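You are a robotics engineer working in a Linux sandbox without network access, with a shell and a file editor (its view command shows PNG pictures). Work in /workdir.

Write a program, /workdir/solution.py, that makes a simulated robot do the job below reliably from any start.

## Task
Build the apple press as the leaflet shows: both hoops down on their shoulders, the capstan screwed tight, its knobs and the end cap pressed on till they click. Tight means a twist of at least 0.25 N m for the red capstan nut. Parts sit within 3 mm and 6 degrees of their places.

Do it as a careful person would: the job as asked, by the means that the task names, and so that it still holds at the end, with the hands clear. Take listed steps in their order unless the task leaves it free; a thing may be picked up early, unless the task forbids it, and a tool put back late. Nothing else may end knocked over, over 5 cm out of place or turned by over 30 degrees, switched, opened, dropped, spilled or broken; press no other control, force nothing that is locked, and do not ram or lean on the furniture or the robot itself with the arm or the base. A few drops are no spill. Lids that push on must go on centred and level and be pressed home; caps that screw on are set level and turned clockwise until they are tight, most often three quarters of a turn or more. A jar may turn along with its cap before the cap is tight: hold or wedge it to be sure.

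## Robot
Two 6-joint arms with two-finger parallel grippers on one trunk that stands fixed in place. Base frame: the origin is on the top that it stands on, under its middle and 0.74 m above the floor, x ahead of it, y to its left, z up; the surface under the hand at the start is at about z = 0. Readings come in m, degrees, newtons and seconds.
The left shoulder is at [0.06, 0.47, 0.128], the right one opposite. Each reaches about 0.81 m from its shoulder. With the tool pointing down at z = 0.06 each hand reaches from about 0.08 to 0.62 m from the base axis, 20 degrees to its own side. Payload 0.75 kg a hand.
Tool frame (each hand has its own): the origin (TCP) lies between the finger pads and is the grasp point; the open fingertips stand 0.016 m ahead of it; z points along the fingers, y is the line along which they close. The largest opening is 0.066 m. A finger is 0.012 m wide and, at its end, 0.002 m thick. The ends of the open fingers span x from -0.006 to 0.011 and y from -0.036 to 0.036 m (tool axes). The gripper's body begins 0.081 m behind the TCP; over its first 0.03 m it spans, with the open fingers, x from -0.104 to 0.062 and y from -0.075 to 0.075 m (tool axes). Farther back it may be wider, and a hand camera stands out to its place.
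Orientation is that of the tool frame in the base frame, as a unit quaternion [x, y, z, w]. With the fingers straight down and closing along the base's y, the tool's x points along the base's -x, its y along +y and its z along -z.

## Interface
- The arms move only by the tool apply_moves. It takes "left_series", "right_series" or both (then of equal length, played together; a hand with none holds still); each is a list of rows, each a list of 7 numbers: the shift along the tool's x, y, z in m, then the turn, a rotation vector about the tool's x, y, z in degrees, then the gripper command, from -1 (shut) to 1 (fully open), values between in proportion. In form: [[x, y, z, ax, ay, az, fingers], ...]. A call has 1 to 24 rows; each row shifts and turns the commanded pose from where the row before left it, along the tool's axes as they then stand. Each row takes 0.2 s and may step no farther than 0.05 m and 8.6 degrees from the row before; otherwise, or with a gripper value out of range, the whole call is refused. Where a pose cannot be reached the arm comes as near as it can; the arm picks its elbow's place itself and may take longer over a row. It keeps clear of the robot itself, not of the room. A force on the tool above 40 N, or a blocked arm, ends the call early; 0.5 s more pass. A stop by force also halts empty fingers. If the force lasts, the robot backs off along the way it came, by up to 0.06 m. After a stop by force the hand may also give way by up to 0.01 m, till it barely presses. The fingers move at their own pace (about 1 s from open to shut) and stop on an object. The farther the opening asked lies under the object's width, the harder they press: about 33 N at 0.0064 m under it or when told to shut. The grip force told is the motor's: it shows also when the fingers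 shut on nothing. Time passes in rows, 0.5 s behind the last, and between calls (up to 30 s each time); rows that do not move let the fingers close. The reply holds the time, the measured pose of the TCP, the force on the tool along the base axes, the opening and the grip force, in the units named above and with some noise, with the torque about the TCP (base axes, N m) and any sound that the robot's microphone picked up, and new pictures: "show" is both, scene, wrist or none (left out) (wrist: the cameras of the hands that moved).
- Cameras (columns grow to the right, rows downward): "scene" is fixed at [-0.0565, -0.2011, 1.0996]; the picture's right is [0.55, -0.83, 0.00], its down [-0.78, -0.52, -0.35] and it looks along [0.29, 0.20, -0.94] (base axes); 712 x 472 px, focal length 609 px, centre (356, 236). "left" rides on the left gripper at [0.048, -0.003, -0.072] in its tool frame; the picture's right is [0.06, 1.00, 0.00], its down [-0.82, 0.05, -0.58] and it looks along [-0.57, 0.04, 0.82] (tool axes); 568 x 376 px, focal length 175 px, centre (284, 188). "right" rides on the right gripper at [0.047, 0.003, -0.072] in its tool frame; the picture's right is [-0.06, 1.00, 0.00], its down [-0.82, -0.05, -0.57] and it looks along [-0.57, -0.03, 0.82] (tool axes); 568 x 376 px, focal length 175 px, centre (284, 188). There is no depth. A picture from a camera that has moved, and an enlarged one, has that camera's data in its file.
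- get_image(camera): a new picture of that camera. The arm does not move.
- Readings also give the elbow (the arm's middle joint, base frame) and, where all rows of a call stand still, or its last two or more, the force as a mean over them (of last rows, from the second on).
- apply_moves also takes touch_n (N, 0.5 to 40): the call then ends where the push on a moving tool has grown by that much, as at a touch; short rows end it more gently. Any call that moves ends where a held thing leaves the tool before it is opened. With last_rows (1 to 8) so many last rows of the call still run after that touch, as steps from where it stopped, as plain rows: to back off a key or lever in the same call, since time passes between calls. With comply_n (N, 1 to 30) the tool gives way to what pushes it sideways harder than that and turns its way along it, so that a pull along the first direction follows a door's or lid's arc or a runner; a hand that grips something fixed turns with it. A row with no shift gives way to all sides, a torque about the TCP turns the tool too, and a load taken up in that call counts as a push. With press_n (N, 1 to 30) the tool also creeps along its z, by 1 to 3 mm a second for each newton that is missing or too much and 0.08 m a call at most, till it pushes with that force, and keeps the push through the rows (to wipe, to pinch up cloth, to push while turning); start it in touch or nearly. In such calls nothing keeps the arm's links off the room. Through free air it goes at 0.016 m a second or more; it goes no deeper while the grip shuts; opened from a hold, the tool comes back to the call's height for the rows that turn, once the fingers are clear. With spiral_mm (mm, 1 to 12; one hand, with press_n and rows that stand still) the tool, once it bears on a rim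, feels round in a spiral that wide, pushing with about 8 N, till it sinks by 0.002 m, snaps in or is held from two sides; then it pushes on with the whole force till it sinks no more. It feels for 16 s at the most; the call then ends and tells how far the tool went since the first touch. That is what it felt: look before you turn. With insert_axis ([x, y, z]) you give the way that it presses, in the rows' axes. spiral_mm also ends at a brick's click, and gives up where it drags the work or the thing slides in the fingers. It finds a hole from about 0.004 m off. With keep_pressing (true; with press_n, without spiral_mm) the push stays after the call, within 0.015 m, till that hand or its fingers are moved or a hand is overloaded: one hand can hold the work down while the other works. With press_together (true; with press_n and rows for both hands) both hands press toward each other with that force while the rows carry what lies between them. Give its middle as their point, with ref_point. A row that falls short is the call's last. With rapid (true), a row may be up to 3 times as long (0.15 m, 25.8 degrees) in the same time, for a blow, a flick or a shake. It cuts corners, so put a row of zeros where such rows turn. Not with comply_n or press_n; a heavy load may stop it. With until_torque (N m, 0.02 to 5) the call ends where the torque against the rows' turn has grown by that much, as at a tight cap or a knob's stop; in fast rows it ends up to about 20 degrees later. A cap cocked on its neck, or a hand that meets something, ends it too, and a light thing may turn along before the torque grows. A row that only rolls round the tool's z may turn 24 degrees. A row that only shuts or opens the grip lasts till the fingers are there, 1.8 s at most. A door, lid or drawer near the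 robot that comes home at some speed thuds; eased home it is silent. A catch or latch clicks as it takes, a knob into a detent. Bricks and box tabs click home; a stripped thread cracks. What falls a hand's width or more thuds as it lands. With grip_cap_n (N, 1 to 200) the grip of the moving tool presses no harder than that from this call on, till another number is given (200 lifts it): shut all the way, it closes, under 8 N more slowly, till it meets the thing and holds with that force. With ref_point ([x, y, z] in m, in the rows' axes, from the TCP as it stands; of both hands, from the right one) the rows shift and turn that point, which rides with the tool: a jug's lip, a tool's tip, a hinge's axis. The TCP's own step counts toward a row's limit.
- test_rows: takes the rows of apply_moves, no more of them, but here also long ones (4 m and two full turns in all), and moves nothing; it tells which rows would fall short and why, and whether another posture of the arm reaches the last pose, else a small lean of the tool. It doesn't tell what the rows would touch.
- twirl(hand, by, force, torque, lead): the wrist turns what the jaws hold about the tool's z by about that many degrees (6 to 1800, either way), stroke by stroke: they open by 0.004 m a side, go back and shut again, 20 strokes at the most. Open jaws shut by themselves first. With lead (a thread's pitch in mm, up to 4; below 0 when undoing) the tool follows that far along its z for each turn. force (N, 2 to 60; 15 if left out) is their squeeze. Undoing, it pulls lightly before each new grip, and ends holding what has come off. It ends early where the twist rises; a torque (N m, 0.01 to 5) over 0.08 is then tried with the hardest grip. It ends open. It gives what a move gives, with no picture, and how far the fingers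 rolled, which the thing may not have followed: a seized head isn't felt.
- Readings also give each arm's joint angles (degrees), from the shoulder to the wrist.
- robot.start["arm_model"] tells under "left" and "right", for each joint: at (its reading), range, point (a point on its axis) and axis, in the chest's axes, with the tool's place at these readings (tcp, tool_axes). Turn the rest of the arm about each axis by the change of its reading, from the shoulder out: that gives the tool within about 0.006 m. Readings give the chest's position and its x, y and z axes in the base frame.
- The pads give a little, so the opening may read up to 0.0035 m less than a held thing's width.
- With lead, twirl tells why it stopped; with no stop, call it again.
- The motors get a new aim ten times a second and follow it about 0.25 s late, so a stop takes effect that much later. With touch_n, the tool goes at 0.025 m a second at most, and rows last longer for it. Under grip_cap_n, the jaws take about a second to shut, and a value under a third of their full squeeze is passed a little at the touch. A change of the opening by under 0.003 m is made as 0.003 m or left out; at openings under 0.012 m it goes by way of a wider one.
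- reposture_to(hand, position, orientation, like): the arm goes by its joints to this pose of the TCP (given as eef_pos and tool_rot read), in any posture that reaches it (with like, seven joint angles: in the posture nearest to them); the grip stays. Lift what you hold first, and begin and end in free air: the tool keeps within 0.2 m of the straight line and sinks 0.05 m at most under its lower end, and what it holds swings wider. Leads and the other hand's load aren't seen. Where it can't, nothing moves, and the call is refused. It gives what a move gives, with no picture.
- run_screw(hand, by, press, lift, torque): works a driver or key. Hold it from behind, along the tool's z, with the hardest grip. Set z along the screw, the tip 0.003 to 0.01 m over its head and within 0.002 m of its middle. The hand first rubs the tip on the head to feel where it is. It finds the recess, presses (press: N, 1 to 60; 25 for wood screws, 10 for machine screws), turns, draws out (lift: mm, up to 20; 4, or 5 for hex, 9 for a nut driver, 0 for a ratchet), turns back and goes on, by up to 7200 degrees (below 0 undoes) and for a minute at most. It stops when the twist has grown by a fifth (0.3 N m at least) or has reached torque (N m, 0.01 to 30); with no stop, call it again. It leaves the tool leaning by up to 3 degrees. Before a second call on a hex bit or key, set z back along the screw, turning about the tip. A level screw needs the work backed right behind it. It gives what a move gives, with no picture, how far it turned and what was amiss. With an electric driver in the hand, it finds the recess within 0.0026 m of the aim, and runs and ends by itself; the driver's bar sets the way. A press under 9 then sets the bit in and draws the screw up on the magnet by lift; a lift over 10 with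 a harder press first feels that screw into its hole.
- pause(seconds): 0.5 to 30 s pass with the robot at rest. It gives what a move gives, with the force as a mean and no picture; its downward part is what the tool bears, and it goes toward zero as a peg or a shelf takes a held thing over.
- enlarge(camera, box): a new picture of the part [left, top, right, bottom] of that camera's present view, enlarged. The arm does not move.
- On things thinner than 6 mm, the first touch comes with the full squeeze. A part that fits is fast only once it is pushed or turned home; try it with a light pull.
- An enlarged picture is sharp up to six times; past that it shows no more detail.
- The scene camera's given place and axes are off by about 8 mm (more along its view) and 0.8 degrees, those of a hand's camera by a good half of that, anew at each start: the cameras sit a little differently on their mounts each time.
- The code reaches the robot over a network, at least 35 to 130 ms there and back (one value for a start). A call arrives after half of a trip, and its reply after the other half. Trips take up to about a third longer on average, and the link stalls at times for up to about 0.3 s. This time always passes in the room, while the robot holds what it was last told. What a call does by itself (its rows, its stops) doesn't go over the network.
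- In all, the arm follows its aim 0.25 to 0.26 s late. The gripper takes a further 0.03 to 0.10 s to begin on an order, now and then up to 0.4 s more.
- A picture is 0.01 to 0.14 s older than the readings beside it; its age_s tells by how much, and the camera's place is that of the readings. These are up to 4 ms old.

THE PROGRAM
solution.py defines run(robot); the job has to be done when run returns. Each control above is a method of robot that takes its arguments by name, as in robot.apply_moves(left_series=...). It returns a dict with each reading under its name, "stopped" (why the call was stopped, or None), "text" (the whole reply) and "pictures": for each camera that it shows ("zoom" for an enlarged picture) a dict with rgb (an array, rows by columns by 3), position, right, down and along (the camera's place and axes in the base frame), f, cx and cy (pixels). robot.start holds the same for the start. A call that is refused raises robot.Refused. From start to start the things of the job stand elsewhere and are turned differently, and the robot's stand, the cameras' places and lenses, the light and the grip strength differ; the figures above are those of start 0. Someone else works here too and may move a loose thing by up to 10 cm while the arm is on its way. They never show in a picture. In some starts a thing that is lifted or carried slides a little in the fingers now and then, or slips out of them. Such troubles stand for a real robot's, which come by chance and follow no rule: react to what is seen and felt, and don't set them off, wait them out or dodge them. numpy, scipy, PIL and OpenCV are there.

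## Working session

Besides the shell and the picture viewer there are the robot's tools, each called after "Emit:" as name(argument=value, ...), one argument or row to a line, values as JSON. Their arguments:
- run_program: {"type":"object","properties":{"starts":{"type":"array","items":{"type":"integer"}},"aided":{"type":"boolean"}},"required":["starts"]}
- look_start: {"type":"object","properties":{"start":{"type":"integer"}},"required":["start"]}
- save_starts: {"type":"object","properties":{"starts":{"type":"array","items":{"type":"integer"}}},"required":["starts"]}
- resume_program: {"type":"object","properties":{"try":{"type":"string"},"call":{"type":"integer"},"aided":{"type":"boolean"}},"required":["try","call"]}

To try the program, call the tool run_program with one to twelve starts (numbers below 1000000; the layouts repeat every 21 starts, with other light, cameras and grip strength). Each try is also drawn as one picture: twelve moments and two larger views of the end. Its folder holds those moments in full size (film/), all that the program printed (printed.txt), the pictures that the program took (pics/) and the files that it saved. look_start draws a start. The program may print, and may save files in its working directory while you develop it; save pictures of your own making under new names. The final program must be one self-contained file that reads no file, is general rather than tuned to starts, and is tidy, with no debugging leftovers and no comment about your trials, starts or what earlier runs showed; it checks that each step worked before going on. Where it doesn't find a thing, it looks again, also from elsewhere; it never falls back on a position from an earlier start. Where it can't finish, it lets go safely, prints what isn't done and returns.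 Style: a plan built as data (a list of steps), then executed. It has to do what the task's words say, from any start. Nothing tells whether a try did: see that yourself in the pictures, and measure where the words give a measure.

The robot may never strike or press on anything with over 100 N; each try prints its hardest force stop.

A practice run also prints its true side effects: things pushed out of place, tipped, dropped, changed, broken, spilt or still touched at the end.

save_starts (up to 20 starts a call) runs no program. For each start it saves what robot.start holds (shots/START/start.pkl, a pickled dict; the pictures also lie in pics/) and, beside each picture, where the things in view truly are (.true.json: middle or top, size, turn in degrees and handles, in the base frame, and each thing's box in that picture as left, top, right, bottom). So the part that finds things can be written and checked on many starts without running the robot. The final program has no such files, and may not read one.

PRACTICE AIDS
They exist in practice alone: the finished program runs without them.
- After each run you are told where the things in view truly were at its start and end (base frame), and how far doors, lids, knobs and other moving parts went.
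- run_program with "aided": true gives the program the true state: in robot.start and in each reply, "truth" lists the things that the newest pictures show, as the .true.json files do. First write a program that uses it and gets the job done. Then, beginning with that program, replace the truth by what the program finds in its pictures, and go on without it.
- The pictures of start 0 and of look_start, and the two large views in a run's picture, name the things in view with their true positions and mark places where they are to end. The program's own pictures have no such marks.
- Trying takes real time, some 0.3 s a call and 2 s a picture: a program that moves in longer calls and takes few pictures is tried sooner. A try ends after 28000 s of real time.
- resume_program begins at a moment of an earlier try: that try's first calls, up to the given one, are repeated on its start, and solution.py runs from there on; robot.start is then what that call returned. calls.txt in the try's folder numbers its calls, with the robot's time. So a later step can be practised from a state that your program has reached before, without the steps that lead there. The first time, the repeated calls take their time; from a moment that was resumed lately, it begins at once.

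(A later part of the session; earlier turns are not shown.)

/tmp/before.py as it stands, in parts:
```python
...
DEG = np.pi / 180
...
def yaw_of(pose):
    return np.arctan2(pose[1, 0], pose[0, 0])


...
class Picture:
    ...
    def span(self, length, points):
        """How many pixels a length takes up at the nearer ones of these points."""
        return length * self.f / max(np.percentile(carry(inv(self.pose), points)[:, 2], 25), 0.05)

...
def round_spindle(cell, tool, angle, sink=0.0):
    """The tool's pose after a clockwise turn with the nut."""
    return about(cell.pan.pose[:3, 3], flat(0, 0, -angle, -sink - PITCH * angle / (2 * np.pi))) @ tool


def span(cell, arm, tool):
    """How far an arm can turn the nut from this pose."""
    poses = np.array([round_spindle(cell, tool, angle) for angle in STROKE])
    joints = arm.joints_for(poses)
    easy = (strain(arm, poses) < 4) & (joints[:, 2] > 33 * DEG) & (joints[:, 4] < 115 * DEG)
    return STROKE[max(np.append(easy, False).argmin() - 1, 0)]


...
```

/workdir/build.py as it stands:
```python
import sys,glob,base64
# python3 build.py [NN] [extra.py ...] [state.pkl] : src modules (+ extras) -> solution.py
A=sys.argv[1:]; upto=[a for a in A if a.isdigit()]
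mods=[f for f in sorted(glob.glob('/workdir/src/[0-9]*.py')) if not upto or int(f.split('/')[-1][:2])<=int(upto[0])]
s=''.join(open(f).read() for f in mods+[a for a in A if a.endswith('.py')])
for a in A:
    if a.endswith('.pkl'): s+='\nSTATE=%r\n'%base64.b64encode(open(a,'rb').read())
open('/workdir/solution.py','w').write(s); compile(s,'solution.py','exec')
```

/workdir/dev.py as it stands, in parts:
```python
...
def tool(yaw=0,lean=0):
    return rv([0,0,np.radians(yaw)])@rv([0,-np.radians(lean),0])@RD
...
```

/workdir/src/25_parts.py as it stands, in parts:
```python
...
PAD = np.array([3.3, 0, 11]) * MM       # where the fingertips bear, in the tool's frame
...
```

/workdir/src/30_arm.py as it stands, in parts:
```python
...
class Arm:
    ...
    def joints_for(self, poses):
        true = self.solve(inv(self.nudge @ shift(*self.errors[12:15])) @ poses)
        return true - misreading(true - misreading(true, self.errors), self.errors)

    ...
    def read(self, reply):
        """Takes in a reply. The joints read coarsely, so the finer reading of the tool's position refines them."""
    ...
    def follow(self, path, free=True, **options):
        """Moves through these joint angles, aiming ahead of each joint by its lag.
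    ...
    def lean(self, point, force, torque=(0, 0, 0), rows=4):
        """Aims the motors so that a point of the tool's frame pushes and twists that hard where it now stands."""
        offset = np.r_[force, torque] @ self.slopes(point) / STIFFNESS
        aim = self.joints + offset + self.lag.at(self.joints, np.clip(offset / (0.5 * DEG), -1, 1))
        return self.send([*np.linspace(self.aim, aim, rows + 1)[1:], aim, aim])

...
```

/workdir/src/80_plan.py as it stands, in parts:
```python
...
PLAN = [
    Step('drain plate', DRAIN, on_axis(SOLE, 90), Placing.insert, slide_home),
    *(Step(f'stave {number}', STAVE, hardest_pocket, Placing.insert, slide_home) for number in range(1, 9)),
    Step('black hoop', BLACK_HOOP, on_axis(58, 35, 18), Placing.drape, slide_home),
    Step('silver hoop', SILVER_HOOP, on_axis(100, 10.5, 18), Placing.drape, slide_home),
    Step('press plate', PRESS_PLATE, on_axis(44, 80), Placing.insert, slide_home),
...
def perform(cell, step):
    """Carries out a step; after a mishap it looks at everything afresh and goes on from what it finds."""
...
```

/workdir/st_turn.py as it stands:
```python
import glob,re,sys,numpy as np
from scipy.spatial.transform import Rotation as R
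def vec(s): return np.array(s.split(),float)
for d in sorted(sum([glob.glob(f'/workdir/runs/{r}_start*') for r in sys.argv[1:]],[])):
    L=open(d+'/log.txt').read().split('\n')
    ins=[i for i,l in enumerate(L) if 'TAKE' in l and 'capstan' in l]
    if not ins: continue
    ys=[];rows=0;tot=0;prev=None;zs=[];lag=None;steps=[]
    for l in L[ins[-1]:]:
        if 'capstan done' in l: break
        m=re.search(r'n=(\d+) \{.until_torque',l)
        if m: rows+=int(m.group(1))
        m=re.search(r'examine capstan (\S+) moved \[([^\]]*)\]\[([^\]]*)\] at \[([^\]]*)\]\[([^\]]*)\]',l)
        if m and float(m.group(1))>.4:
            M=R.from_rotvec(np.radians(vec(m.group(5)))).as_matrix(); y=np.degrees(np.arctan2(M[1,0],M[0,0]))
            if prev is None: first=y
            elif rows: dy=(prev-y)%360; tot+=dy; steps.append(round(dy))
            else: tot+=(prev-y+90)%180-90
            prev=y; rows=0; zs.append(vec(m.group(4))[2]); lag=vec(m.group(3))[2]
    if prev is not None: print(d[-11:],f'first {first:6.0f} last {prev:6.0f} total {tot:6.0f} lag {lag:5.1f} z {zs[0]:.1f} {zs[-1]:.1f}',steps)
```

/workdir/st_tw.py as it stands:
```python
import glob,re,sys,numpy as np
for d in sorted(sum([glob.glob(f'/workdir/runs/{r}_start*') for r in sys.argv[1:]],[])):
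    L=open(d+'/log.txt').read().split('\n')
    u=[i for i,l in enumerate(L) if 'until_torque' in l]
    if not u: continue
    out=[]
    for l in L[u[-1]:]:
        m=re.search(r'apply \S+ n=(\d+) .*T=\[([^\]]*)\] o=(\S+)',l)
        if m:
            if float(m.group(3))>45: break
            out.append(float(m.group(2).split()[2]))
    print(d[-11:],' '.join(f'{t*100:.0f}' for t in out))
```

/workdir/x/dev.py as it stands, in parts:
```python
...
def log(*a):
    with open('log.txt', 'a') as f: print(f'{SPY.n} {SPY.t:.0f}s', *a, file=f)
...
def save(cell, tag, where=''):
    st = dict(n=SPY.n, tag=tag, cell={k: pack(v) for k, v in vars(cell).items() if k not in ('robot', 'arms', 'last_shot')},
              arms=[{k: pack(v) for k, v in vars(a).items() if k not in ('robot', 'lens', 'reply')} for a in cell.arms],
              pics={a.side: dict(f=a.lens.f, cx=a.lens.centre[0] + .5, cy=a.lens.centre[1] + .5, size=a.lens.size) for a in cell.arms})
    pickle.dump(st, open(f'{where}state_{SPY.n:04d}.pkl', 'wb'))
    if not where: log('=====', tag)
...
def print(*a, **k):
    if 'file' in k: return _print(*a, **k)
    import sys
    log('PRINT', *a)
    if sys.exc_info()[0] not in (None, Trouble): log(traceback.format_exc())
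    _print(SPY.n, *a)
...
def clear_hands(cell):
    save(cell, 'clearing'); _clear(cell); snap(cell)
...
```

```bash
cd /workdir && d=$(ls -d runs/04[7-9]_start21 | tail -1); grep "XX\|heard\|Trace\|Error" $d/log.txt | cut -d' ' -f4- | cut -c1-170 | sed 's/pan86 -89//' | paste - - 
```

```text
span 277.5 156.1818638129237 wash5 -103  nut154 -23	8 7.8 Tz 0.11 F 4 7 o 31.5  wash5 -103  nut153 -31
16 16.1 Tz 0.07 F 9 -0 o 31.5  wash5 -103  nut153 -39	24 23.8 Tz 0.10 F 5 9 o 31.5  wash5 -103  nut153 -47
32 32.2 Tz 0.12 F 7 -0 o 31.5  wash5 -103  nut153 -55	40 40.0 Tz 0.11 F 2 5 o 31.5  wash5 -103  nut153 -63
48 48.2 Tz 0.15 F 4 1 o 31.5  wash5 -103  nut153 -71	56 55.8 Tz 0.14 F 3 3 o 31.5  wash5 -103  nut153 -79
64 63.8 Tz 0.11 F 2 4 o 31.5  wash5 -103  nut153 -87	72 72.2 Tz 0.12 F 6 0 o 31.5  wash5 -103  nut153 -95
74 74.2 Tz 0.10 F 5 9 o 31.5  wash5 -103  nut153 -97	76 75.9 Tz 0.12 F 2 5 o 31.5  wash5 -103  nut153 -99
78 78.1 Tz 0.08 F 2 4 o 31.5  wash5 -103  nut153 -101	80 79.9 Tz 0.10 F 2 4 o 31.5  wash5 -103  nut153 -103
82 81.9 Tz 0.12 F 2 6 o 31.5  wash5 -103  nut153 -105	84 84.2 Tz 0.12 F 2 6 o 31.5  wash5 -103  nut153 -107
86 85.8 Tz 0.16 F 2 4 o 31.5  wash5 -103  nut153 -109	88 87.8 Tz 0.16 F 10 0 o 31.5  wash5 -103  nut153 -111
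90 89.9 Tz 0.19 F 7 1 o 31.5  wash5 -103  nut153 -113	92 91.8 Tz 0.25 F 11 -0 o 31.5  wash5 -103  nut153 -115
94 93.7 Tz 0.24 F 13 -0 o 31.5  wash5 -103  nut153 -117	96 95.6 Tz 0.29 F 5 0 o 31.5  wash5 -103  nut153 -118
98 97.7 Tz 0.34 F 9 3 o 31.5  wash5 -103  nut153 -120	100 99.7 Tz 0.35 F 7 0 o 31.5  wash5 -103  nut153 -122
102 101.5 Tz 0.34 F 9 3 o 31.5  wash5 -103  nut153 -123	104 103.6 Tz 0.32 F 3 6 o 31.5  wash5 -103  nut153 -124
106 105.7 Tz 0.26 F 6 10 o 31.4  wash5 -103  nut153 -124	108 107.8 Tz 0.19 F 4 3 o 31.4  wash5 -103  nut153 -124
110 110.2 Tz 0.22 F 3 1 o 31.1  wash5 -103  nut153 -124	112 111.9 Tz 0.13 F 4 7 o 30.9  wash5 -103  nut153 -124
114 114.2 Tz 0.09 F 4 1 o 30.7  wash5 -103  nut153 -124	116 116.5 Tz 0.06 F 6 -1 o 30.4  wash5 -103  nut153 -124
118 118.3 Tz 0.15 F 2 1 o 30.2  wash5 -103  nut153 -124	120 119.5 Tz 0.33 F 7 0 o 30.1  wash5 -103  nut153 -124
122 121.7 Tz 0.41 F 11 3 o 30.1  wash5 -103  nut153 -126	124 123.6 Tz 0.46 F 5 -0 o 30.1  wash5 -103  nut153 -127
126 125.5 Tz 0.47 F 3 3 o 30.1  wash5 -103  nut153 -129	128 127.4 Tz 0.44 F 10 0 o 30.1  wash5 -103  nut153 -131
130 129.4 Tz 0.43 F 2 5 o 30.1  wash5 -103  nut153 -133	132 131.5 Tz 0.61 F 7 1 o 30.1  wash5 -103  nut153 -135
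134 133.1 Tz 0.73 F 7 1 o 30.2  wash5 -103  nut153 -135	136 135.0 Tz 0.70 F 5 1 o 30.4  wash5 -103  nut153 -135
138 137.2 Tz 0.67 F 5 -10 o 30.7  wash5 -103  nut153 -135	140 139.2 Tz 0.65 F 6 -4 o 30.9  wash5 -103  nut153 -135
142 141.5 Tz 0.61 F 6 -5 o 31.1  wash5 -103  nut153 -135	144 143.3 Tz 0.59 F 13 1 o 31.2  wash5 -103  nut153 -135
146 145.6 Tz 0.60 F 8 -4 o 31.4  wash5 -103  nut153 -135	148 147.8 Tz 0.55 F 11 -5 o 31.4  wash5 -103  nut153 -135
150 150.3 Tz 0.20 F 5 -9 o 30.9  wash5 -103  nut153 -135	152 152.3 Tz 0.23 F 6 -8 o 30.7  wash5 -103  nut153 -135
154 153.4 Tz 0.65 F 6 -8 o 30.7  wash5 -103 pan86 -90 nut153 -135	156 154.6 Tz 1.01 F 4 -8 o 30.7  wash5 -103 pan86 -91 nut153 -136
158 155.9 Tz 1.47 F 10 0 o 30.7  wash5 -103 pan86 -91 nut153 -137	160 159.4 Tz 0.71 F 9 1 o 31.4  wash5 -103 pan86 -93 nut153 -138
162 161.2 Tz 0.75 F 11 2 o 31.6  wash5 -103 pan86 -93 nut153 -138	164 163.0 Tz 0.77 F 9 2 o 32.1  wash5 -103 pan86 -93 nut153 -138
166 165.5 Tz 0.62 F 3 1 o 32.3  wash5 -103 pan86 -93 nut153 -138	168 167.3 Tz 0.62 F 7 3 o 32.6  wash5 -103 pan86 -93 nut153 -138
170 168.9 Tz 0.69 F 5 5 o 32.8  wash5 -103 pan86 -93 nut153 -138	172 171.0 Tz 0.85 F 6 5 o 33.0  wash5 -103 pan86 -93 nut153 -138
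174 172.3 Tz 0.98 F 2 10 o 33.2  wash5 -103 pan86 -93 nut153 -138	176 173.5 Tz 1.25 F 16 -0 o 33.6  wash5 -103 pan86 -93 nut153 -138
178 174.8 Tz 1.71 F 6 3 o 33.6  wash5 -103 pan86 -93 nut153 -139	180 176.7 Tz 1.75 F 6 3 o 33.7  wash5 -103 pan86 -95 nut153 -141
182 178.7 Tz 1.62 F 5 3 o 34.2  wash5 -103 pan86 -96 nut153 -142	180 178.6 Tz 0.95 F 4 7 o 34.4  wash5 -103 pan86 -96 nut153 -142
178 177.6 Tz 0.29 F 7 4 o 34.0  wash5 -103 pan86 -96 nut153 -142	176 175.3 Tz 0.19 F 1 11 o 32.5  wash5 -103 pan86 -96 nut153 -142
174 173.9 Tz 0.06 F 17 0 o 31.6  wash5 -103 pan86 -96 nut153 -142	172 172.2 Tz -0.18 F 8 6 o 30.7  wash5 -103 pan86 -96 nut153 -142
170 170.5 Tz -0.43 F 15 2 o 30.2  wash5 -103 pan86 -96 nut153 -141	168 168.5 Tz -0.42 F 14 3 o 30.2  wash5 -103 pan86 -96 nut153 -139
166 166.6 Tz -0.37 F 16 2 o 30.2  wash5 -103 pan86 -96 nut153 -137	164 164.7 Tz -0.39 F 0 1 o 30.2  wash5 -103 pan86 -96 nut153 -135
162 162.7 Tz -0.32 F 0 -0 o 30.2  wash5 -103 pan86 -96 nut153 -133	160 160.7 Tz -0.32 F 1 4 o 30.2  wash5 -103 pan86 -96 nut153 -131
158 158.7 Tz -0.31 F 7 5 o 30.2  wash5 -103 pan86 -96 nut153 -129	156 156.4 Tz -0.28 F 12 3 o 30.2  wash5 -103 pan86 -96 nut153 -127
154 154.3 Tz -0.27 F 15 2 o 30.2  wash5 -103 pan86 -96 nut153 -125	152 152.2 Tz -0.20 F 6 7 o 30.2  wash5 -103 pan86 -96 nut153 -123
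150 150.6 Tz -0.25 F 7 6 o 30.2  wash5 -103 pan86 -96 nut153 -121	148 148.4 Tz -0.13 F 12 1 o 30.2  wash5 -103 pan86 -96 nut153 -119
146 146.0 Tz -0.17 F 3 8 o 30.2  wash5 -103 pan86 -96 nut153 -116	144 144.1 Tz -0.12 F 12 2 o 30.2  wash5 -103 pan86 -96 nut153 -114
142 142.2 Tz -0.12 F 9 3 o 30.2  wash5 -103 pan86 -96 nut153 -112	140 140.0 Tz -0.12 F 1 10 o 30.2  wash5 -103 pan86 -96 nut153 -110
138 138.2 Tz -0.12 F 16 0 o 30.2  wash5 -103 pan86 -96 nut153 -108	136 136.1 Tz -0.09 F 3 5 o 30.2  wash5 -103 pan86 -96 nut153 -106
134 133.9 Tz -0.10 F 5 2 o 30.2  wash5 -103 pan86 -96 nut153 -104	132 131.9 Tz -0.11 F 7 5 o 30.2  wash5 -103 pan86 -96 nut153 -102
130 130.0 Tz -0.08 F 9 3 o 30.2  wash5 -103 pan86 -96 nut153 -100	128 128.2 Tz -0.07 F 8 4 o 30.2  wash5 -103 pan86 -96 nut153 -98
126 126.1 Tz -0.17 F 13 1 o 30.2  wash5 -103 pan86 -96 nut153 -96	124 124.2 Tz -0.14 F 2 8 o 30.2  wash5 -103 pan86 -96 nut153 -94
122 121.8 Tz -0.14 F 1 8 o 30.2  wash5 -103 pan86 -96 nut153 -92	wash5 -103 pan86 -96 nut153 -92
```

```bash
cd /workdir
cat > x/e48.py <<'E'

def truth_yaws(cell, arm):
    r = cell.robot.enlarge(camera=arm.side, box=[278, 176, 290, 184])
    y = {t['name'].split()[-1]: t['yaw'] for t in r.get('truth', [])}
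    return (y['pan'] - y['nut'], y['pan']) if 'pan' in y and 'nut' in y else None
TOTAL = dict(total=0.0, rel=None, pan=None)
def track(cell, arm, guess):
    t = truth_yaws(cell, arm)
    if t is None: TOTAL['total'] += guess; TOTAL['rel'] += guess; return 0
    if TOTAL['rel'] is None: TOTAL['rel'], TOTAL['pan'] = t; log('XX first', t)
    TOTAL['total'] += guess + (t[0] - TOTAL['rel'] - guess + 90) % 180 - 90; TOTAL['rel'] = t[0]
    return TOTAL['pan'] - t[1]
def wind(cell, arm, nut):
    start = arm.tool(); whole = span(cell, arm, start); track(cell, arm, 0)
    free = np.clip((2110 - TOTAL['total']) * DEG, 0, whole)
    angles = np.arange(0, free + 1e-6, 7.5 * DEG)
    poses = [round_spindle(cell, start, a, min(0.003, 0.008 * a)) for a in angles[1:]]
    if poses: arm.follow(arm.joints_for(np.array(poses)), free=False); track(cell, arm, angles[-1] / DEG)
    angle, tight = angles[-1], False
    while angle + 3 * DEG < whole and TOTAL['total'] > 2090:
        angle += 3 * DEG
        s = arm.follow([arm.joints_for(round_spindle(cell, start, angle, 0.002))] * 3, free=False); t = arm.torque[2]; pan = track(cell, arm, 0)
        log('XX', f"{TOTAL['total']:.0f} {t:.2f} {pan:.0f}")
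        if s or t > 1.9 or pan > 5 or TOTAL['total'] > 2400: tight = True; break
    if tight: arm.lean(PAD, np.zeros(3), rows=2)
    nut.pose = round_spindle(cell, nut.pose, (0.1 - yaw_of(arm.tool() @ inv(start))) % (2 * np.pi) - 0.1)
    return tight
def experiment(cell):
    for k in STEPS: perform(cell, PLAN[k])
    clear_hands(cell)
STEPS = [15]
E
python3 build.py x/dev.py x/e48.py && echo ok
```

```text
ok
```

Emit:
run_program(
  starts=[21,0,36,6,22,26],
  aided=true,
)

```text
start 21: the program ran to its end; ended at 176 s after 139 calls; force stops 0; side effects: ap capstan is still touched; picture: runs/049_start21/film.png
truly, at the start (base frame, m): red press pan middle [0.336, -0.022, 0.086], turned -89.0 degrees; oak stave middle [0.291, 0.377, 0.049], turned -13.0 degrees; oak stave middle [0.496, 0.287, 0.049], turned 32.0 degrees; oak stave middle [0.088, 0.23, 0.049], turned -15.0 degrees; oak stave middle [0.067, 0.296, 0.049], turned -106.0 degrees; oak stave middle [0.506, 0.059, 0.049], turned -46.0 degrees; oak stave middle [0.443, 0.222, 0.049], turned 20.0 degrees; oak stave middle [0.437, 0.367, 0.049], turned -173.0 degrees; oak stave middle [0.089, 0.177, 0.049], turned 21.0 degrees; steel drain plate middle [0.392, -0.188, 0.009], turned -73.0 degrees; black hoop middle [0.193, -0.344, 0.009], turned -8.0 degrees; silver hoop middle [0.601, 0.279, 0.007], turned 2.0 degrees; wooden press plate middle [0.164, 0.034, 0.014], turned -90.0 degrees; round beech block middle [0.399, 0.153, 0.014], turned -130.0 degrees; round beech block middle [0.52, 0.153, 0.014], turned 174.0 degrees; brass thrust washer middle [0.316, -0.402, 0.005], turned -103.0 degrees
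truly, at the end (base frame, m): red press pan middle [0.336, -0.022, 0.086], turned -89.0 degrees; oak stave middle [0.291, 0.377, 0.049], turned -13.0 degrees; oak stave middle [0.496, 0.287, 0.049], turned 32.0 degrees; oak stave middle [0.088, 0.23, 0.049], turned -15.0 degrees; oak stave middle [0.067, 0.296, 0.049], turned -106.0 degrees; oak stave middle [0.506, 0.059, 0.049], turned -46.0 degrees; oak stave middle [0.443, 0.222, 0.049], turned 20.0 degrees; oak stave middle [0.437, 0.367, 0.049], turned -173.0 degrees; oak stave middle [0.089, 0.177, 0.049], turned 21.0 degrees; steel drain plate middle [0.392, -0.188, 0.009], turned -73.0 degrees; black hoop middle [0.193, -0.344, 0.009], turned -8.0 degrees; silver hoop middle [0.601, 0.279, 0.007], turned 2.0 degrees; wooden press plate middle [0.164, 0.034, 0.014], turned -90.0 degrees; round beech block middle [0.399, 0.153, 0.014], turned -130.0 degrees; round beech block middle [0.52, 0.153, 0.014], turned 174.0 degrees; brass thrust washer middle [0.316, -0.402, 0.005], turned -103.0 degrees
139 EXC TypeError("unsupported operand type(s) for +=: 'NoneType' and 'int'")

start 0: the program ran to its end; ended at 179 s after 135 calls; force stops 0; side effects: ap capstan is still touched; picture: runs/049_start0/film.png
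truly, at the start (base frame, m): red press pan middle [0.336, -0.022, 0.086], turned -89.0 degrees; oak stave middle [0.291, 0.377, 0.049], turned -13.0 degrees; oak stave middle [0.496, 0.286, 0.049], turned 32.0 degrees; oak stave middle [0.088, 0.23, 0.049], turned -15.0 degrees; oak stave middle [0.067, 0.296, 0.049], turned -106.0 degrees; oak stave middle [0.506, 0.059, 0.049], turned -46.0 degrees; oak stave middle [0.443, 0.221, 0.049], turned 20.0 degrees; oak stave middle [0.437, 0.367, 0.049], turned -173.0 degrees; oak stave middle [0.089, 0.177, 0.049], turned 21.0 degrees; steel drain plate middle [0.392, -0.188, 0.009], turned -73.0 degrees; black hoop middle [0.193, -0.344, 0.009], turned -8.0 degrees; silver hoop middle [0.601, 0.279, 0.007], turned 1.0 degrees; wooden press plate middle [0.164, 0.034, 0.014], turned -90.0 degrees; round beech block middle [0.399, 0.153, 0.014], turned -130.0 degrees; round beech block middle [0.52, 0.153, 0.014], turned 174.0 degrees; brass thrust washer middle [0.316, -0.403, 0.005], turned -103.0 degrees
truly, at the end (base frame, m): red press pan middle [0.336, -0.022, 0.086], turned -89.0 degrees; oak stave middle [0.291, 0.377, 0.049], turned -13.0 degrees; oak stave middle [0.496, 0.286, 0.049], turned 32.0 degrees; oak stave middle [0.088, 0.23, 0.049], turned -15.0 degrees; oak stave middle [0.067, 0.296, 0.049], turned -106.0 degrees; oak stave middle [0.506, 0.059, 0.049], turned -46.0 degrees; oak stave middle [0.443, 0.221, 0.049], turned 20.0 degrees; oak stave middle [0.437, 0.367, 0.049], turned -173.0 degrees; oak stave middle [0.089, 0.177, 0.049], turned 21.0 degrees; steel drain plate middle [0.392, -0.188, 0.009], turned -73.0 degrees; black hoop middle [0.193, -0.344, 0.009], turned -8.0 degrees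; silver hoop middle [0.601, 0.279, 0.007], turned 1.0 degrees; wooden press plate middle [0.164, 0.034, 0.014], turned -90.0 degrees; round beech block middle [0.399, 0.153, 0.014], turned -130.0 degrees; round beech block middle [0.52, 0.153, 0.014], turned 174.0 degrees; red capstan nut middle [0.347, -0.022, 0.163], turned -120.0 degrees
135 EXC TypeError("unsupported operand type(s) for +=: 'NoneType' and 'int'")

start 36: the program ran to its end; ended at 184 s after 147 calls; force stops 0; side effects: ap capstan is still touched; picture: runs/049_start36/film.png
truly, at the start (base frame, m): red press pan middle [0.345, 0.06, 0.086], turned -90.0 degrees; oak stave middle [0.136, 0.302, 0.049], turned -163.0 degrees; oak stave middle [0.42, 0.202, 0.049], turned 177.0 degrees; oak stave middle [0.044, 0.265, 0.049], turned -164.0 degrees; oak stave middle [0.125, 0.161, 0.049], turned -80.0 degrees; oak stave middle [0.435, 0.365, 0.049], turned -119.0 degrees; oak stave middle [0.414, 0.31, 0.049], turned 145.0 degrees; oak stave middle [0.508, 0.095, 0.049], turned -136.0 degrees; oak stave middle [0.186, 0.449, 0.049], turned 123.0 degrees; steel drain plate middle [0.133, -0.123, 0.009], turned 8.0 degrees; black hoop middle [0.213, -0.271, 0.009], turned -173.0 degrees; silver hoop middle [0.389, 0.503, 0.007], turned 23.0 degrees; wooden press plate middle [0.34, -0.119, 0.014], turned 124.0 degrees; round beech block middle [0.2, 0.114, 0.014], turned -1.0 degrees; round beech block middle [0.488, 0.186, 0.014], turned 87.0 degrees; brass thrust washer middle [0.492, -0.034, 0.005], turned 41.0 degrees
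truly, at the end (base frame, m): red press pan middle [0.345, 0.06, 0.086], turned -90.0 degrees; oak stave middle [0.136, 0.302, 0.049], turned -163.0 degrees; oak stave middle [0.42, 0.202, 0.049], turned 177.0 degrees; oak stave middle [0.044, 0.265, 0.049], turned -164.0 degrees; oak stave middle [0.125, 0.161, 0.049], turned -80.0 degrees; oak stave middle [0.435, 0.365, 0.049], turned -119.0 degrees; oak stave middle [0.414, 0.31, 0.049], turned 145.0 degrees; steel drain plate middle [0.133, -0.123, 0.009], turned 8.0 degrees; black hoop middle [0.213, -0.271, 0.009], turned -173.0 degrees; silver hoop middle [0.389, 0.503, 0.007], turned 23.0 degrees; wooden press plate middle [0.34, -0.119, 0.014], turned 124.0 degrees; round beech block middle [0.2, 0.114, 0.014], turned -1.0 degrees; round beech block middle [0.488, 0.186, 0.014], turned 87.0 degrees; brass thrust washer middle [0.492, -0.034, 0.005], turned 41.0 degrees; red capstan nut middle [0.355, 0.06, 0.163], turned -120.0 degrees; wooden handle knob middle [0.133, 0.237, 0.011], turned -126.0 degrees
147 EXC TypeError("unsupported operand type(s) for +=: 'NoneType' and 'int'")

start 6: the program ran to its end; ended at 171 s after 134 calls; force stops 0; side effects: ap capstan is still touched; picture: runs/049_start6/film.png
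truly, at the start (base frame, m): red press pan middle [0.245, -0.04, 0.086], turned -90.0 degrees; oak stave middle [-0.051, 0.302, 0.049], turned -18.0 degrees; oak stave middle [0.04, 0.267, 0.049], turned -88.0 degrees; oak stave middle [0.056, 0.176, 0.049], turned -70.0 degrees; oak stave middle [0.263, 0.12, 0.049], turned -153.0 degrees; oak stave middle [0.308, 0.174, 0.049], turned 66.0 degrees; oak stave middle [0.153, 0.254, 0.057], turned -72.0 degrees; oak stave middle [0.406, 0.058, 0.049], turned 126.0 degrees; oak stave middle [0.409, -0.113, 0.049], turned -97.0 degrees; steel drain plate middle [0.145, -0.208, 0.009], turned -86.0 degrees; black hoop middle [0.265, -0.355, 0.009], turned 67.0 degrees; silver hoop middle [0.44, 0.287, 0.007], turned 37.0 degrees; wooden press plate middle [0.3, -0.204, 0.014], turned -86.0 degrees; round beech block middle [0.212, 0.349, 0.014], turned 116.0 degrees; round beech block middle [0.338, 0.101, 0.014], turned 140.0 degrees; brass thrust washer middle [0.1, -0.109, 0.005], turned 82.0 degrees
truly, at the end (base frame, m): red press pan middle [0.245, -0.04, 0.086], turned -90.0 degrees; oak stave middle [-0.051, 0.302, 0.049], turned -18.0 degrees; oak stave middle [0.04, 0.267, 0.049], turned -88.0 degrees; oak stave middle [0.056, 0.176, 0.049], turned -70.0 degrees; oak stave middle [0.263, 0.12, 0.049], turned -153.0 degrees; oak stave middle [0.308, 0.174, 0.049], turned 66.0 degrees; oak stave middle [0.153, 0.254, 0.057], turned -72.0 degrees; oak stave middle [0.406, 0.058, 0.049], turned 126.0 degrees; oak stave middle [0.409, -0.113, 0.049], turned -97.0 degrees; steel drain plate middle [0.145, -0.208, 0.009], turned -86.0 degrees; black hoop middle [0.265, -0.355, 0.009], turned 67.0 degrees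; silver hoop middle [0.44, 0.287, 0.007], turned 37.0 degrees; wooden press plate middle [0.3, -0.204, 0.014], turned -86.0 degrees; round beech block middle [0.212, 0.349, 0.014], turned 116.0 degrees; round beech block middle [0.338, 0.101, 0.014], turned 140.0 degrees; brass thrust washer middle [0.1, -0.109, 0.005], turned 82.0 degrees
134 EXC TypeError("unsupported operand type(s) for +=: 'NoneType' and 'int'")

start 22: the program ran to its end; ended at 183 s after 138 calls; force stops 0; side effects: ap capstan is still touched; picture: runs/049_start22/film.png
truly, at the start (base frame, m): red press pan middle [0.345, -0.04, 0.086], turned -90.0 degrees; oak stave middle [0.548, 0.325, 0.049], turned -148.0 degrees; oak stave middle [0.364, 0.126, 0.049], turned -125.0 degrees; oak stave middle [0.121, 0.12, 0.049], turned 62.0 degrees; oak stave middle [0.45, -0.113, 0.016], turned 159.0 degrees; oak stave middle [0.354, 0.409, 0.049], turned -1.0 degrees; oak stave middle [0.261, 0.237, 0.057], turned -122.0 degrees; oak stave middle [0.158, -0.114, 0.049], turned -174.0 degrees; oak stave middle [0.125, 0.266, 0.049], turned 2.0 degrees; steel drain plate middle [0.147, -0.208, 0.009], turned 159.0 degrees; black hoop middle [0.292, -0.431, 0.009], turned -42.0 degrees; silver hoop middle [0.407, 0.243, 0.007], turned -97.0 degrees; wooden press plate middle [0.401, -0.207, 0.014], turned -87.0 degrees; round beech block middle [0.051, 0.132, 0.014], turned -35.0 degrees; round beech block middle [0.522, -0.004, 0.014], turned -178.0 degrees; brass thrust washer middle [0.51, -0.078, 0.005], turned -17.0 degrees
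truly, at the end (base frame, m): red press pan middle [0.345, -0.04, 0.086], turned -90.0 degrees; oak stave middle [0.548, 0.325, 0.049], turned -148.0 degrees; oak stave middle [0.364, 0.126, 0.049], turned -125.0 degrees; oak stave middle [0.121, 0.12, 0.049], turned 62.0 degrees; oak stave middle [0.45, -0.113, 0.016], turned 159.0 degrees; oak stave middle [0.354, 0.409, 0.049], turned -1.0 degrees; oak stave middle [0.261, 0.237, 0.057], turned -122.0 degrees; oak stave middle [0.158, -0.114, 0.049], turned -174.0 degrees; oak stave middle [0.125, 0.266, 0.049], turned 2.0 degrees; steel drain plate middle [0.147, -0.208, 0.009], turned 159.0 degrees; black hoop middle [0.292, -0.431, 0.009], turned -42.0 degrees; silver hoop middle [0.407, 0.243, 0.007], turned -97.0 degrees; wooden press plate middle [0.401, -0.207, 0.014], turned -87.0 degrees; round beech block middle [0.051, 0.132, 0.014], turned -35.0 degrees; round beech block middle [0.522, -0.004, 0.014], turned -178.0 degrees; brass thrust washer middle [0.51, -0.078, 0.005], turned -17.0 degrees
138 EXC TypeError("unsupported operand type(s) for +=: 'NoneType' and 'int'")

start 26: the program ran to its end; ended at 212 s after 148 calls; force stops 0; side effects: ap capstan is still touched; picture: runs/049_start26/film.png
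truly, at the start (base frame, m): red press pan middle [0.351, 0.061, 0.086], turned -91.0 degrees; oak stave middle [0.066, 0.17, 0.049], turned -60.0 degrees; oak stave middle [0.219, 0.27, 0.057], turned -90.0 degrees; oak stave middle [0.133, 0.265, 0.049], turned -114.0 degrees; oak stave middle [0.268, 0.495, 0.049], turned -50.0 degrees; oak stave middle [0.415, 0.219, 0.049], turned -7.0 degrees; oak stave middle [0.36, 0.201, 0.049], turned -160.0 degrees; oak stave middle [0.349, 0.485, 0.049], turned 44.0 degrees; steel drain plate middle [0.136, -0.069, 0.009], turned -33.0 degrees; black hoop middle [0.226, -0.354, 0.009], turned -92.0 degrees; silver hoop middle [0.428, 0.347, 0.007], turned -92.0 degrees; wooden press plate middle [0.27, -0.166, 0.014], turned 86.0 degrees; round beech block middle [0.033, 0.305, 0.014], turned 45.0 degrees; round beech block middle [0.495, 0.161, 0.014], turned -94.0 degrees; brass thrust washer middle [0.478, -0.119, 0.005], turned -126.0 degrees; red capstan nut middle [0.501, -0.22, 0.016], turned -109.0 degrees
truly, at the end (base frame, m): red press pan middle [0.351, 0.061, 0.086], turned -91.0 degrees; oak stave middle [0.066, 0.17, 0.049], turned -60.0 degrees; oak stave middle [0.458, 0.472, 0.049], turned 52.0 degrees; oak stave middle [0.219, 0.27, 0.057], turned -90.0 degrees; oak stave middle [0.133, 0.265, 0.049], turned -114.0 degrees; oak stave middle [0.268, 0.495, 0.049], turned -50.0 degrees; oak stave middle [0.415, 0.219, 0.049], turned -7.0 degrees; oak stave middle [0.36, 0.201, 0.049], turned -160.0 degrees; oak stave middle [0.349, 0.485, 0.049], turned 44.0 degrees; steel drain plate middle [0.136, -0.069, 0.009], turned -33.0 degrees; black hoop middle [0.226, -0.354, 0.009], turned -92.0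 degrees; silver hoop middle [0.428, 0.347, 0.007], turned -92.0 degrees; wooden press plate middle [0.27, -0.166, 0.014], turned 86.0 degrees; round beech block middle [0.033, 0.305, 0.014], turned 45.0 degrees; round beech block middle [0.495, 0.161, 0.014], turned -94.0 degrees; brass thrust washer middle [0.478, -0.119, 0.005], turned -126.0 degrees
148 EXC TypeError("unsupported operand type(s) for +=: 'NoneType' and 'int'")
```

```bash
cd /workdir && cat > yy.py <<'E'
import glob,sys,re
for d in sorted(glob.glob(f'/workdir/runs/{sys.argv[1]}_start*')):
    L=[l.split('XX ')[1].split() for l in open(d+'/log.txt') if 'XX ' in l and 'first' not in l]
    best={}
    for tot,t,pan in L: best.setdefault(int(tot),[]).append(float(t))
    print(d[-8:],' '.join(f'{k-2100}:{max(v)*100:.0f}' for k,v in best.items() if k>2135),'pan',L[-1][2] if L else None, open(d+'/printed.txt').read()[-150:].strip())
E
python3 yy.py 049
```

```text
9_start0  pan None 135 EXC TypeError("unsupported operand type(s) for +=: 'NoneType' and 'int'")
_start21  pan None 139 EXC TypeError("unsupported operand type(s) for +=: 'NoneType' and 'int'")
_start22  pan None 138 EXC TypeError("unsupported operand type(s) for +=: 'NoneType' and 'int'")
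_start26  pan None 148 EXC TypeError("unsupported operand type(s) for +=: 'NoneType' and 'int'")
_start36  pan None 147 EXC TypeError("unsupported operand type(s) for +=: 'NoneType' and 'int'")
9_start6  pan None 134 EXC TypeError("unsupported operand type(s) for +=: 'NoneType' and 'int'")
```

```bash
cd /workdir && ls runs/049_start21/pics | tail -4; f=$(ls runs/049_start21/pics/*.json | tail -1); echo $f; python3 -c "
import json,sys
d=json.load(open('$f')); print(str(d)[:1500])"; ls runs/048_start21/pics | tail -3; tail -5 runs/049_start21/log.txt | cut -c1-200
```

```text
158_zoom.json
158_zoom.png
163_zoom.json
163_zoom.png
runs/049_start21/pics/163_zoom.json
{'position': [0.3823, 0.0052, 0.2428], 'right': [0.5824, -0.8128, -0.0119], 'down': [-0.6659, -0.4854, 0.5665], 'along': [-0.4662, -0.322, -0.824], 'f': 2803.2, 'cx': 284.0, 'cy': 316.0, 'age_s': 0.029}
962_zoom.png
963_zoom.json
963_zoom.png
    if t is None: TOTAL['total'] += guess; TOTAL['rel'] += guess; return 0
                                           ^^^^^^^^^^^^^^^^^^^^^
TypeError: unsupported operand type(s) for +=: 'NoneType' and 'int'

139 176s cpu 15.342470354
```

```bash
cd /workdir && cat > x/e49.py <<'E'

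def experiment(cell):
    perform(cell, PLAN[15]); save(cell, 'capstan done'); clear_hands(cell)
E
python3 build.py x/dev.py x/e49.py && echo ok
```

```text
ok
```

Emit:
run_program(
  starts=[21,0,36,6],
  aided=true,
)

```text
start 21: the program ran to its end; ended at 561 s after 334 calls; force stops 0; side effects: none; picture: runs/050_start21/film.png
truly, at the start (base frame, m): red press pan middle [0.336, -0.022, 0.086], turned -89.0 degrees; oak stave middle [0.291, 0.377, 0.049], turned -13.0 degrees; oak stave middle [0.496, 0.287, 0.049], turned 32.0 degrees; oak stave middle [0.088, 0.23, 0.049], turned -15.0 degrees; oak stave middle [0.067, 0.296, 0.049], turned -106.0 degrees; oak stave middle [0.506, 0.059, 0.049], turned -46.0 degrees; oak stave middle [0.443, 0.222, 0.049], turned 20.0 degrees; oak stave middle [0.437, 0.367, 0.049], turned -173.0 degrees; oak stave middle [0.089, 0.177, 0.049], turned 21.0 degrees; steel drain plate middle [0.392, -0.188, 0.009], turned -73.0 degrees; black hoop middle [0.193, -0.344, 0.009], turned -8.0 degrees; silver hoop middle [0.601, 0.279, 0.007], turned 2.0 degrees; wooden press plate middle [0.164, 0.034, 0.014], turned -90.0 degrees; round beech block middle [0.399, 0.153, 0.014], turned -130.0 degrees; round beech block middle [0.52, 0.153, 0.014], turned 174.0 degrees; brass thrust washer middle [0.316, -0.402, 0.005], turned -103.0 degrees
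truly, at the end (base frame, m): red press pan middle [0.333, -0.019, 0.086], turned -97.0 degrees; oak stave middle [0.291, 0.377, 0.049], turned -13.0 degrees; oak stave middle [0.496, 0.287, 0.049], turned 32.0 degrees; oak stave middle [0.088, 0.23, 0.049], turned -15.0 degrees; oak stave middle [0.067, 0.296, 0.049], turned -106.0 degrees; oak stave middle [0.506, 0.059, 0.049], turned -46.0 degrees; oak stave middle [0.443, 0.222, 0.049], turned 20.0 degrees; oak stave middle [0.437, 0.367, 0.049], turned -173.0 degrees; oak stave middle [0.089, 0.177, 0.049], turned 21.0 degrees; steel drain plate middle [0.392, -0.188, 0.009], turned -73.0 degrees; black hoop middle [0.193, -0.344, 0.009], turned -8.0 degrees; silver hoop middle [0.601, 0.279, 0.007], turned 2.0 degrees; wooden press plate middle [0.164, 0.034, 0.014], turned -90.0 degrees; round beech block middle [0.399, 0.153, 0.014], turned -130.0 degrees; round beech block middle [0.52, 0.153, 0.014], turned 174.0 degrees; brass thrust washer middle [0.316, -0.402, 0.005], turned -103.0 degrees

start 0: the program ran to its end; ended at 560 s after 310 calls; force stops 0; side effects: none; picture: runs/050_start0/film.png
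truly, at the start (base frame, m): red press pan middle [0.336, -0.022, 0.086], turned -89.0 degrees; oak stave middle [0.291, 0.377, 0.049], turned -13.0 degrees; oak stave middle [0.496, 0.286, 0.049], turned 32.0 degrees; oak stave middle [0.088, 0.23, 0.049], turned -15.0 degrees; oak stave middle [0.067, 0.296, 0.049], turned -106.0 degrees; oak stave middle [0.506, 0.059, 0.049], turned -46.0 degrees; oak stave middle [0.443, 0.221, 0.049], turned 20.0 degrees; oak stave middle [0.437, 0.367, 0.049], turned -173.0 degrees; oak stave middle [0.089, 0.177, 0.049], turned 21.0 degrees; steel drain plate middle [0.392, -0.188, 0.009], turned -73.0 degrees; black hoop middle [0.193, -0.344, 0.009], turned -8.0 degrees; silver hoop middle [0.601, 0.279, 0.007], turned 1.0 degrees; wooden press plate middle [0.164, 0.034, 0.014], turned -90.0 degrees; round beech block middle [0.399, 0.153, 0.014], turned -130.0 degrees; round beech block middle [0.52, 0.153, 0.014], turned 174.0 degrees; brass thrust washer middle [0.316, -0.403, 0.005], turned -103.0 degrees
truly, at the end (base frame, m): red press pan middle [0.335, -0.025, 0.086], turned -97.0 degrees; oak stave middle [0.291, 0.377, 0.049], turned -13.0 degrees; oak stave middle [0.496, 0.286, 0.049], turned 32.0 degrees; oak stave middle [0.088, 0.23, 0.049], turned -15.0 degrees; oak stave middle [0.067, 0.296, 0.049], turned -106.0 degrees; oak stave middle [0.506, 0.059, 0.049], turned -46.0 degrees; oak stave middle [0.443, 0.221, 0.049], turned 20.0 degrees; oak stave middle [0.437, 0.367, 0.049], turned -173.0 degrees; oak stave middle [0.089, 0.177, 0.049], turned 21.0 degrees; steel drain plate middle [0.392, -0.188, 0.009], turned -73.0 degrees; black hoop middle [0.193, -0.344, 0.009], turned -8.0 degrees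; silver hoop middle [0.601, 0.279, 0.007], turned 1.0 degrees; wooden press plate middle [0.164, 0.034, 0.014], turned -90.0 degrees; round beech block middle [0.399, 0.153, 0.014], turned -130.0 degrees; round beech block middle [0.52, 0.153, 0.014], turned 174.0 degrees; brass thrust washer middle [0.316, -0.403, 0.005], turned -103.0 degrees

start 36: the program ran to its end; ended at 445 s after 255 calls; force stops 0; side effects: none; picture: runs/050_start36/film.png
truly, at the start (base frame, m): red press pan middle [0.345, 0.06, 0.086], turned -90.0 degrees; oak stave middle [0.136, 0.302, 0.049], turned -163.0 degrees; oak stave middle [0.42, 0.202, 0.049], turned 177.0 degrees; oak stave middle [0.044, 0.265, 0.049], turned -164.0 degrees; oak stave middle [0.125, 0.161, 0.049], turned -80.0 degrees; oak stave middle [0.435, 0.365, 0.049], turned -119.0 degrees; oak stave middle [0.414, 0.31, 0.049], turned 145.0 degrees; oak stave middle [0.508, 0.095, 0.049], turned -136.0 degrees; oak stave middle [0.186, 0.449, 0.049], turned 123.0 degrees; steel drain plate middle [0.133, -0.123, 0.009], turned 8.0 degrees; black hoop middle [0.213, -0.271, 0.009], turned -173.0 degrees; silver hoop middle [0.389, 0.503, 0.007], turned 23.0 degrees; wooden press plate middle [0.34, -0.119, 0.014], turned 124.0 degrees; round beech block middle [0.2, 0.114, 0.014], turned -1.0 degrees; round beech block middle [0.488, 0.186, 0.014], turned 87.0 degrees; brass thrust washer middle [0.492, -0.034, 0.005], turned 41.0 degrees
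truly, at the end (base frame, m): red press pan middle [0.344, 0.061, 0.086], turned -93.0 degrees; oak stave middle [0.136, 0.302, 0.049], turned -163.0 degrees; oak stave middle [0.42, 0.202, 0.049], turned 177.0 degrees; oak stave middle [0.044, 0.265, 0.049], turned -164.0 degrees; oak stave middle [0.125, 0.161, 0.049], turned -80.0 degrees; oak stave middle [0.435, 0.365, 0.049], turned -119.0 degrees; oak stave middle [0.414, 0.31, 0.049], turned 145.0 degrees; oak stave middle [0.508, 0.095, 0.049], turned -136.0 degrees; oak stave middle [0.186, 0.449, 0.049], turned 123.0 degrees; steel drain plate middle [0.133, -0.123, 0.009], turned 8.0 degrees; black hoop middle [0.213, -0.271, 0.009], turned -173.0 degrees; silver hoop middle [0.389, 0.503, 0.007], turned 23.0 degrees; wooden press plate middle [0.34, -0.119, 0.014], turned 124.0 degrees; round beech block middle [0.2, 0.114, 0.014], turned -1.0 degrees; round beech block middle [0.488, 0.186, 0.014], turned 87.0 degrees; brass thrust washer middle [0.492, -0.034, 0.005], turned 41.0 degrees

start 6: the program ran to its end; ended at 481 s after 277 calls; force stops 0; side effects: none; picture: runs/050_start6/film.png
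truly, at the start (base frame, m): red press pan middle [0.245, -0.04, 0.086], turned -90.0 degrees; oak stave middle [-0.051, 0.302, 0.049], turned -18.0 degrees; oak stave middle [0.04, 0.267, 0.049], turned -88.0 degrees; oak stave middle [0.056, 0.176, 0.049], turned -70.0 degrees; oak stave middle [0.263, 0.12, 0.049], turned -153.0 degrees; oak stave middle [0.308, 0.174, 0.049], turned 66.0 degrees; oak stave middle [0.153, 0.254, 0.057], turned -72.0 degrees; oak stave middle [0.406, 0.058, 0.049], turned 126.0 degrees; oak stave middle [0.409, -0.113, 0.049], turned -97.0 degrees; steel drain plate middle [0.145, -0.208, 0.009], turned -86.0 degrees; black hoop middle [0.265, -0.355, 0.009], turned 67.0 degrees; silver hoop middle [0.44, 0.287, 0.007], turned 37.0 degrees; wooden press plate middle [0.3, -0.204, 0.014], turned -86.0 degrees; round beech block middle [0.212, 0.349, 0.014], turned 116.0 degrees; round beech block middle [0.338, 0.101, 0.014], turned 140.0 degrees; brass thrust washer middle [0.1, -0.109, 0.005], turned 82.0 degrees
truly, at the end (base frame, m): red press pan middle [0.243, -0.04, 0.086], turned -94.0 degrees; oak stave middle [-0.051, 0.302, 0.049], turned -18.0 degrees; oak stave middle [0.04, 0.267, 0.049], turned -88.0 degrees; oak stave middle [0.056, 0.176, 0.049], turned -70.0 degrees; oak stave middle [0.263, 0.12, 0.049], turned -153.0 degrees; oak stave middle [0.308, 0.174, 0.049], turned 66.0 degrees; oak stave middle [0.153, 0.254, 0.057], turned -72.0 degrees; oak stave middle [0.406, 0.058, 0.049], turned 126.0 degrees; oak stave middle [0.409, -0.113, 0.049], turned -97.0 degrees; steel drain plate middle [0.145, -0.208, 0.009], turned -86.0 degrees; black hoop middle [0.265, -0.355, 0.009], turned 67.0 degrees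; silver hoop middle [0.44, 0.287, 0.007], turned 37.0 degrees; wooden press plate middle [0.3, -0.204, 0.014], turned -86.0 degrees; round beech block middle [0.212, 0.349, 0.014], turned 116.0 degrees; round beech block middle [0.338, 0.101, 0.014], turned 140.0 degrees; brass thrust washer middle [0.1, -0.109, 0.005], turned 82.0 degrees
```

```bash
cd /workdir && python3 st_turn.py 050; python3 st_tw.py 050 | cut -c1-300
```

```text
/050_start0 first     60 last     60 total   2160 lag  50.1 z 145.9 136.6 [321, 172, 180, 188, 174, 181, 180, 177, 186, 139, 247, 13]
050_start21 first     60 last     60 total   2160 lag  62.7 z 146.2 137.3 [135, 180, 180, 180, 180, 180, 180, 188, 171, 185, 138, 252, 10]
050_start36 first     60 last     60 total   2160 lag  17.9 z 147.1 135.4 [292, 321, 217, 321, 225, 314, 225, 244]
/050_start6 first     75 last     72 total   2163 lag  56.0 z 146.9 136.5 [328, 217, 321, 217, 321, 225, 319, 200, 18]
/050_start0 -22 54 60 61 56 53 49 55 54 50 50 43 10 16 49 84 70 113 105 126 27 104 127 27 99 121 113 121 130 60 49
050_start21 -20 50 63 66 61 56 52 48 48 41 45 40 33 37 29 30 19 13 18 18 12 1 10 43 99 137 -14 78 127 -13 70 125 -27 75 125 -15 51 112 128 -3 78 139 -13 59 120 117 121 123 140 21
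050_start36 -41 34 45 84 138 32 85 135 31 83 136 24 78 127 33 84 137 -3
/050_start6 -17 35 59 59 51 51 45 50 44 44 37 32 35 30 31 21 21 16 15 17 8 10 30 59 113 127 -9 65 115 132 -5 87 122 135 -4 75 126 -6 64 127 -2
```

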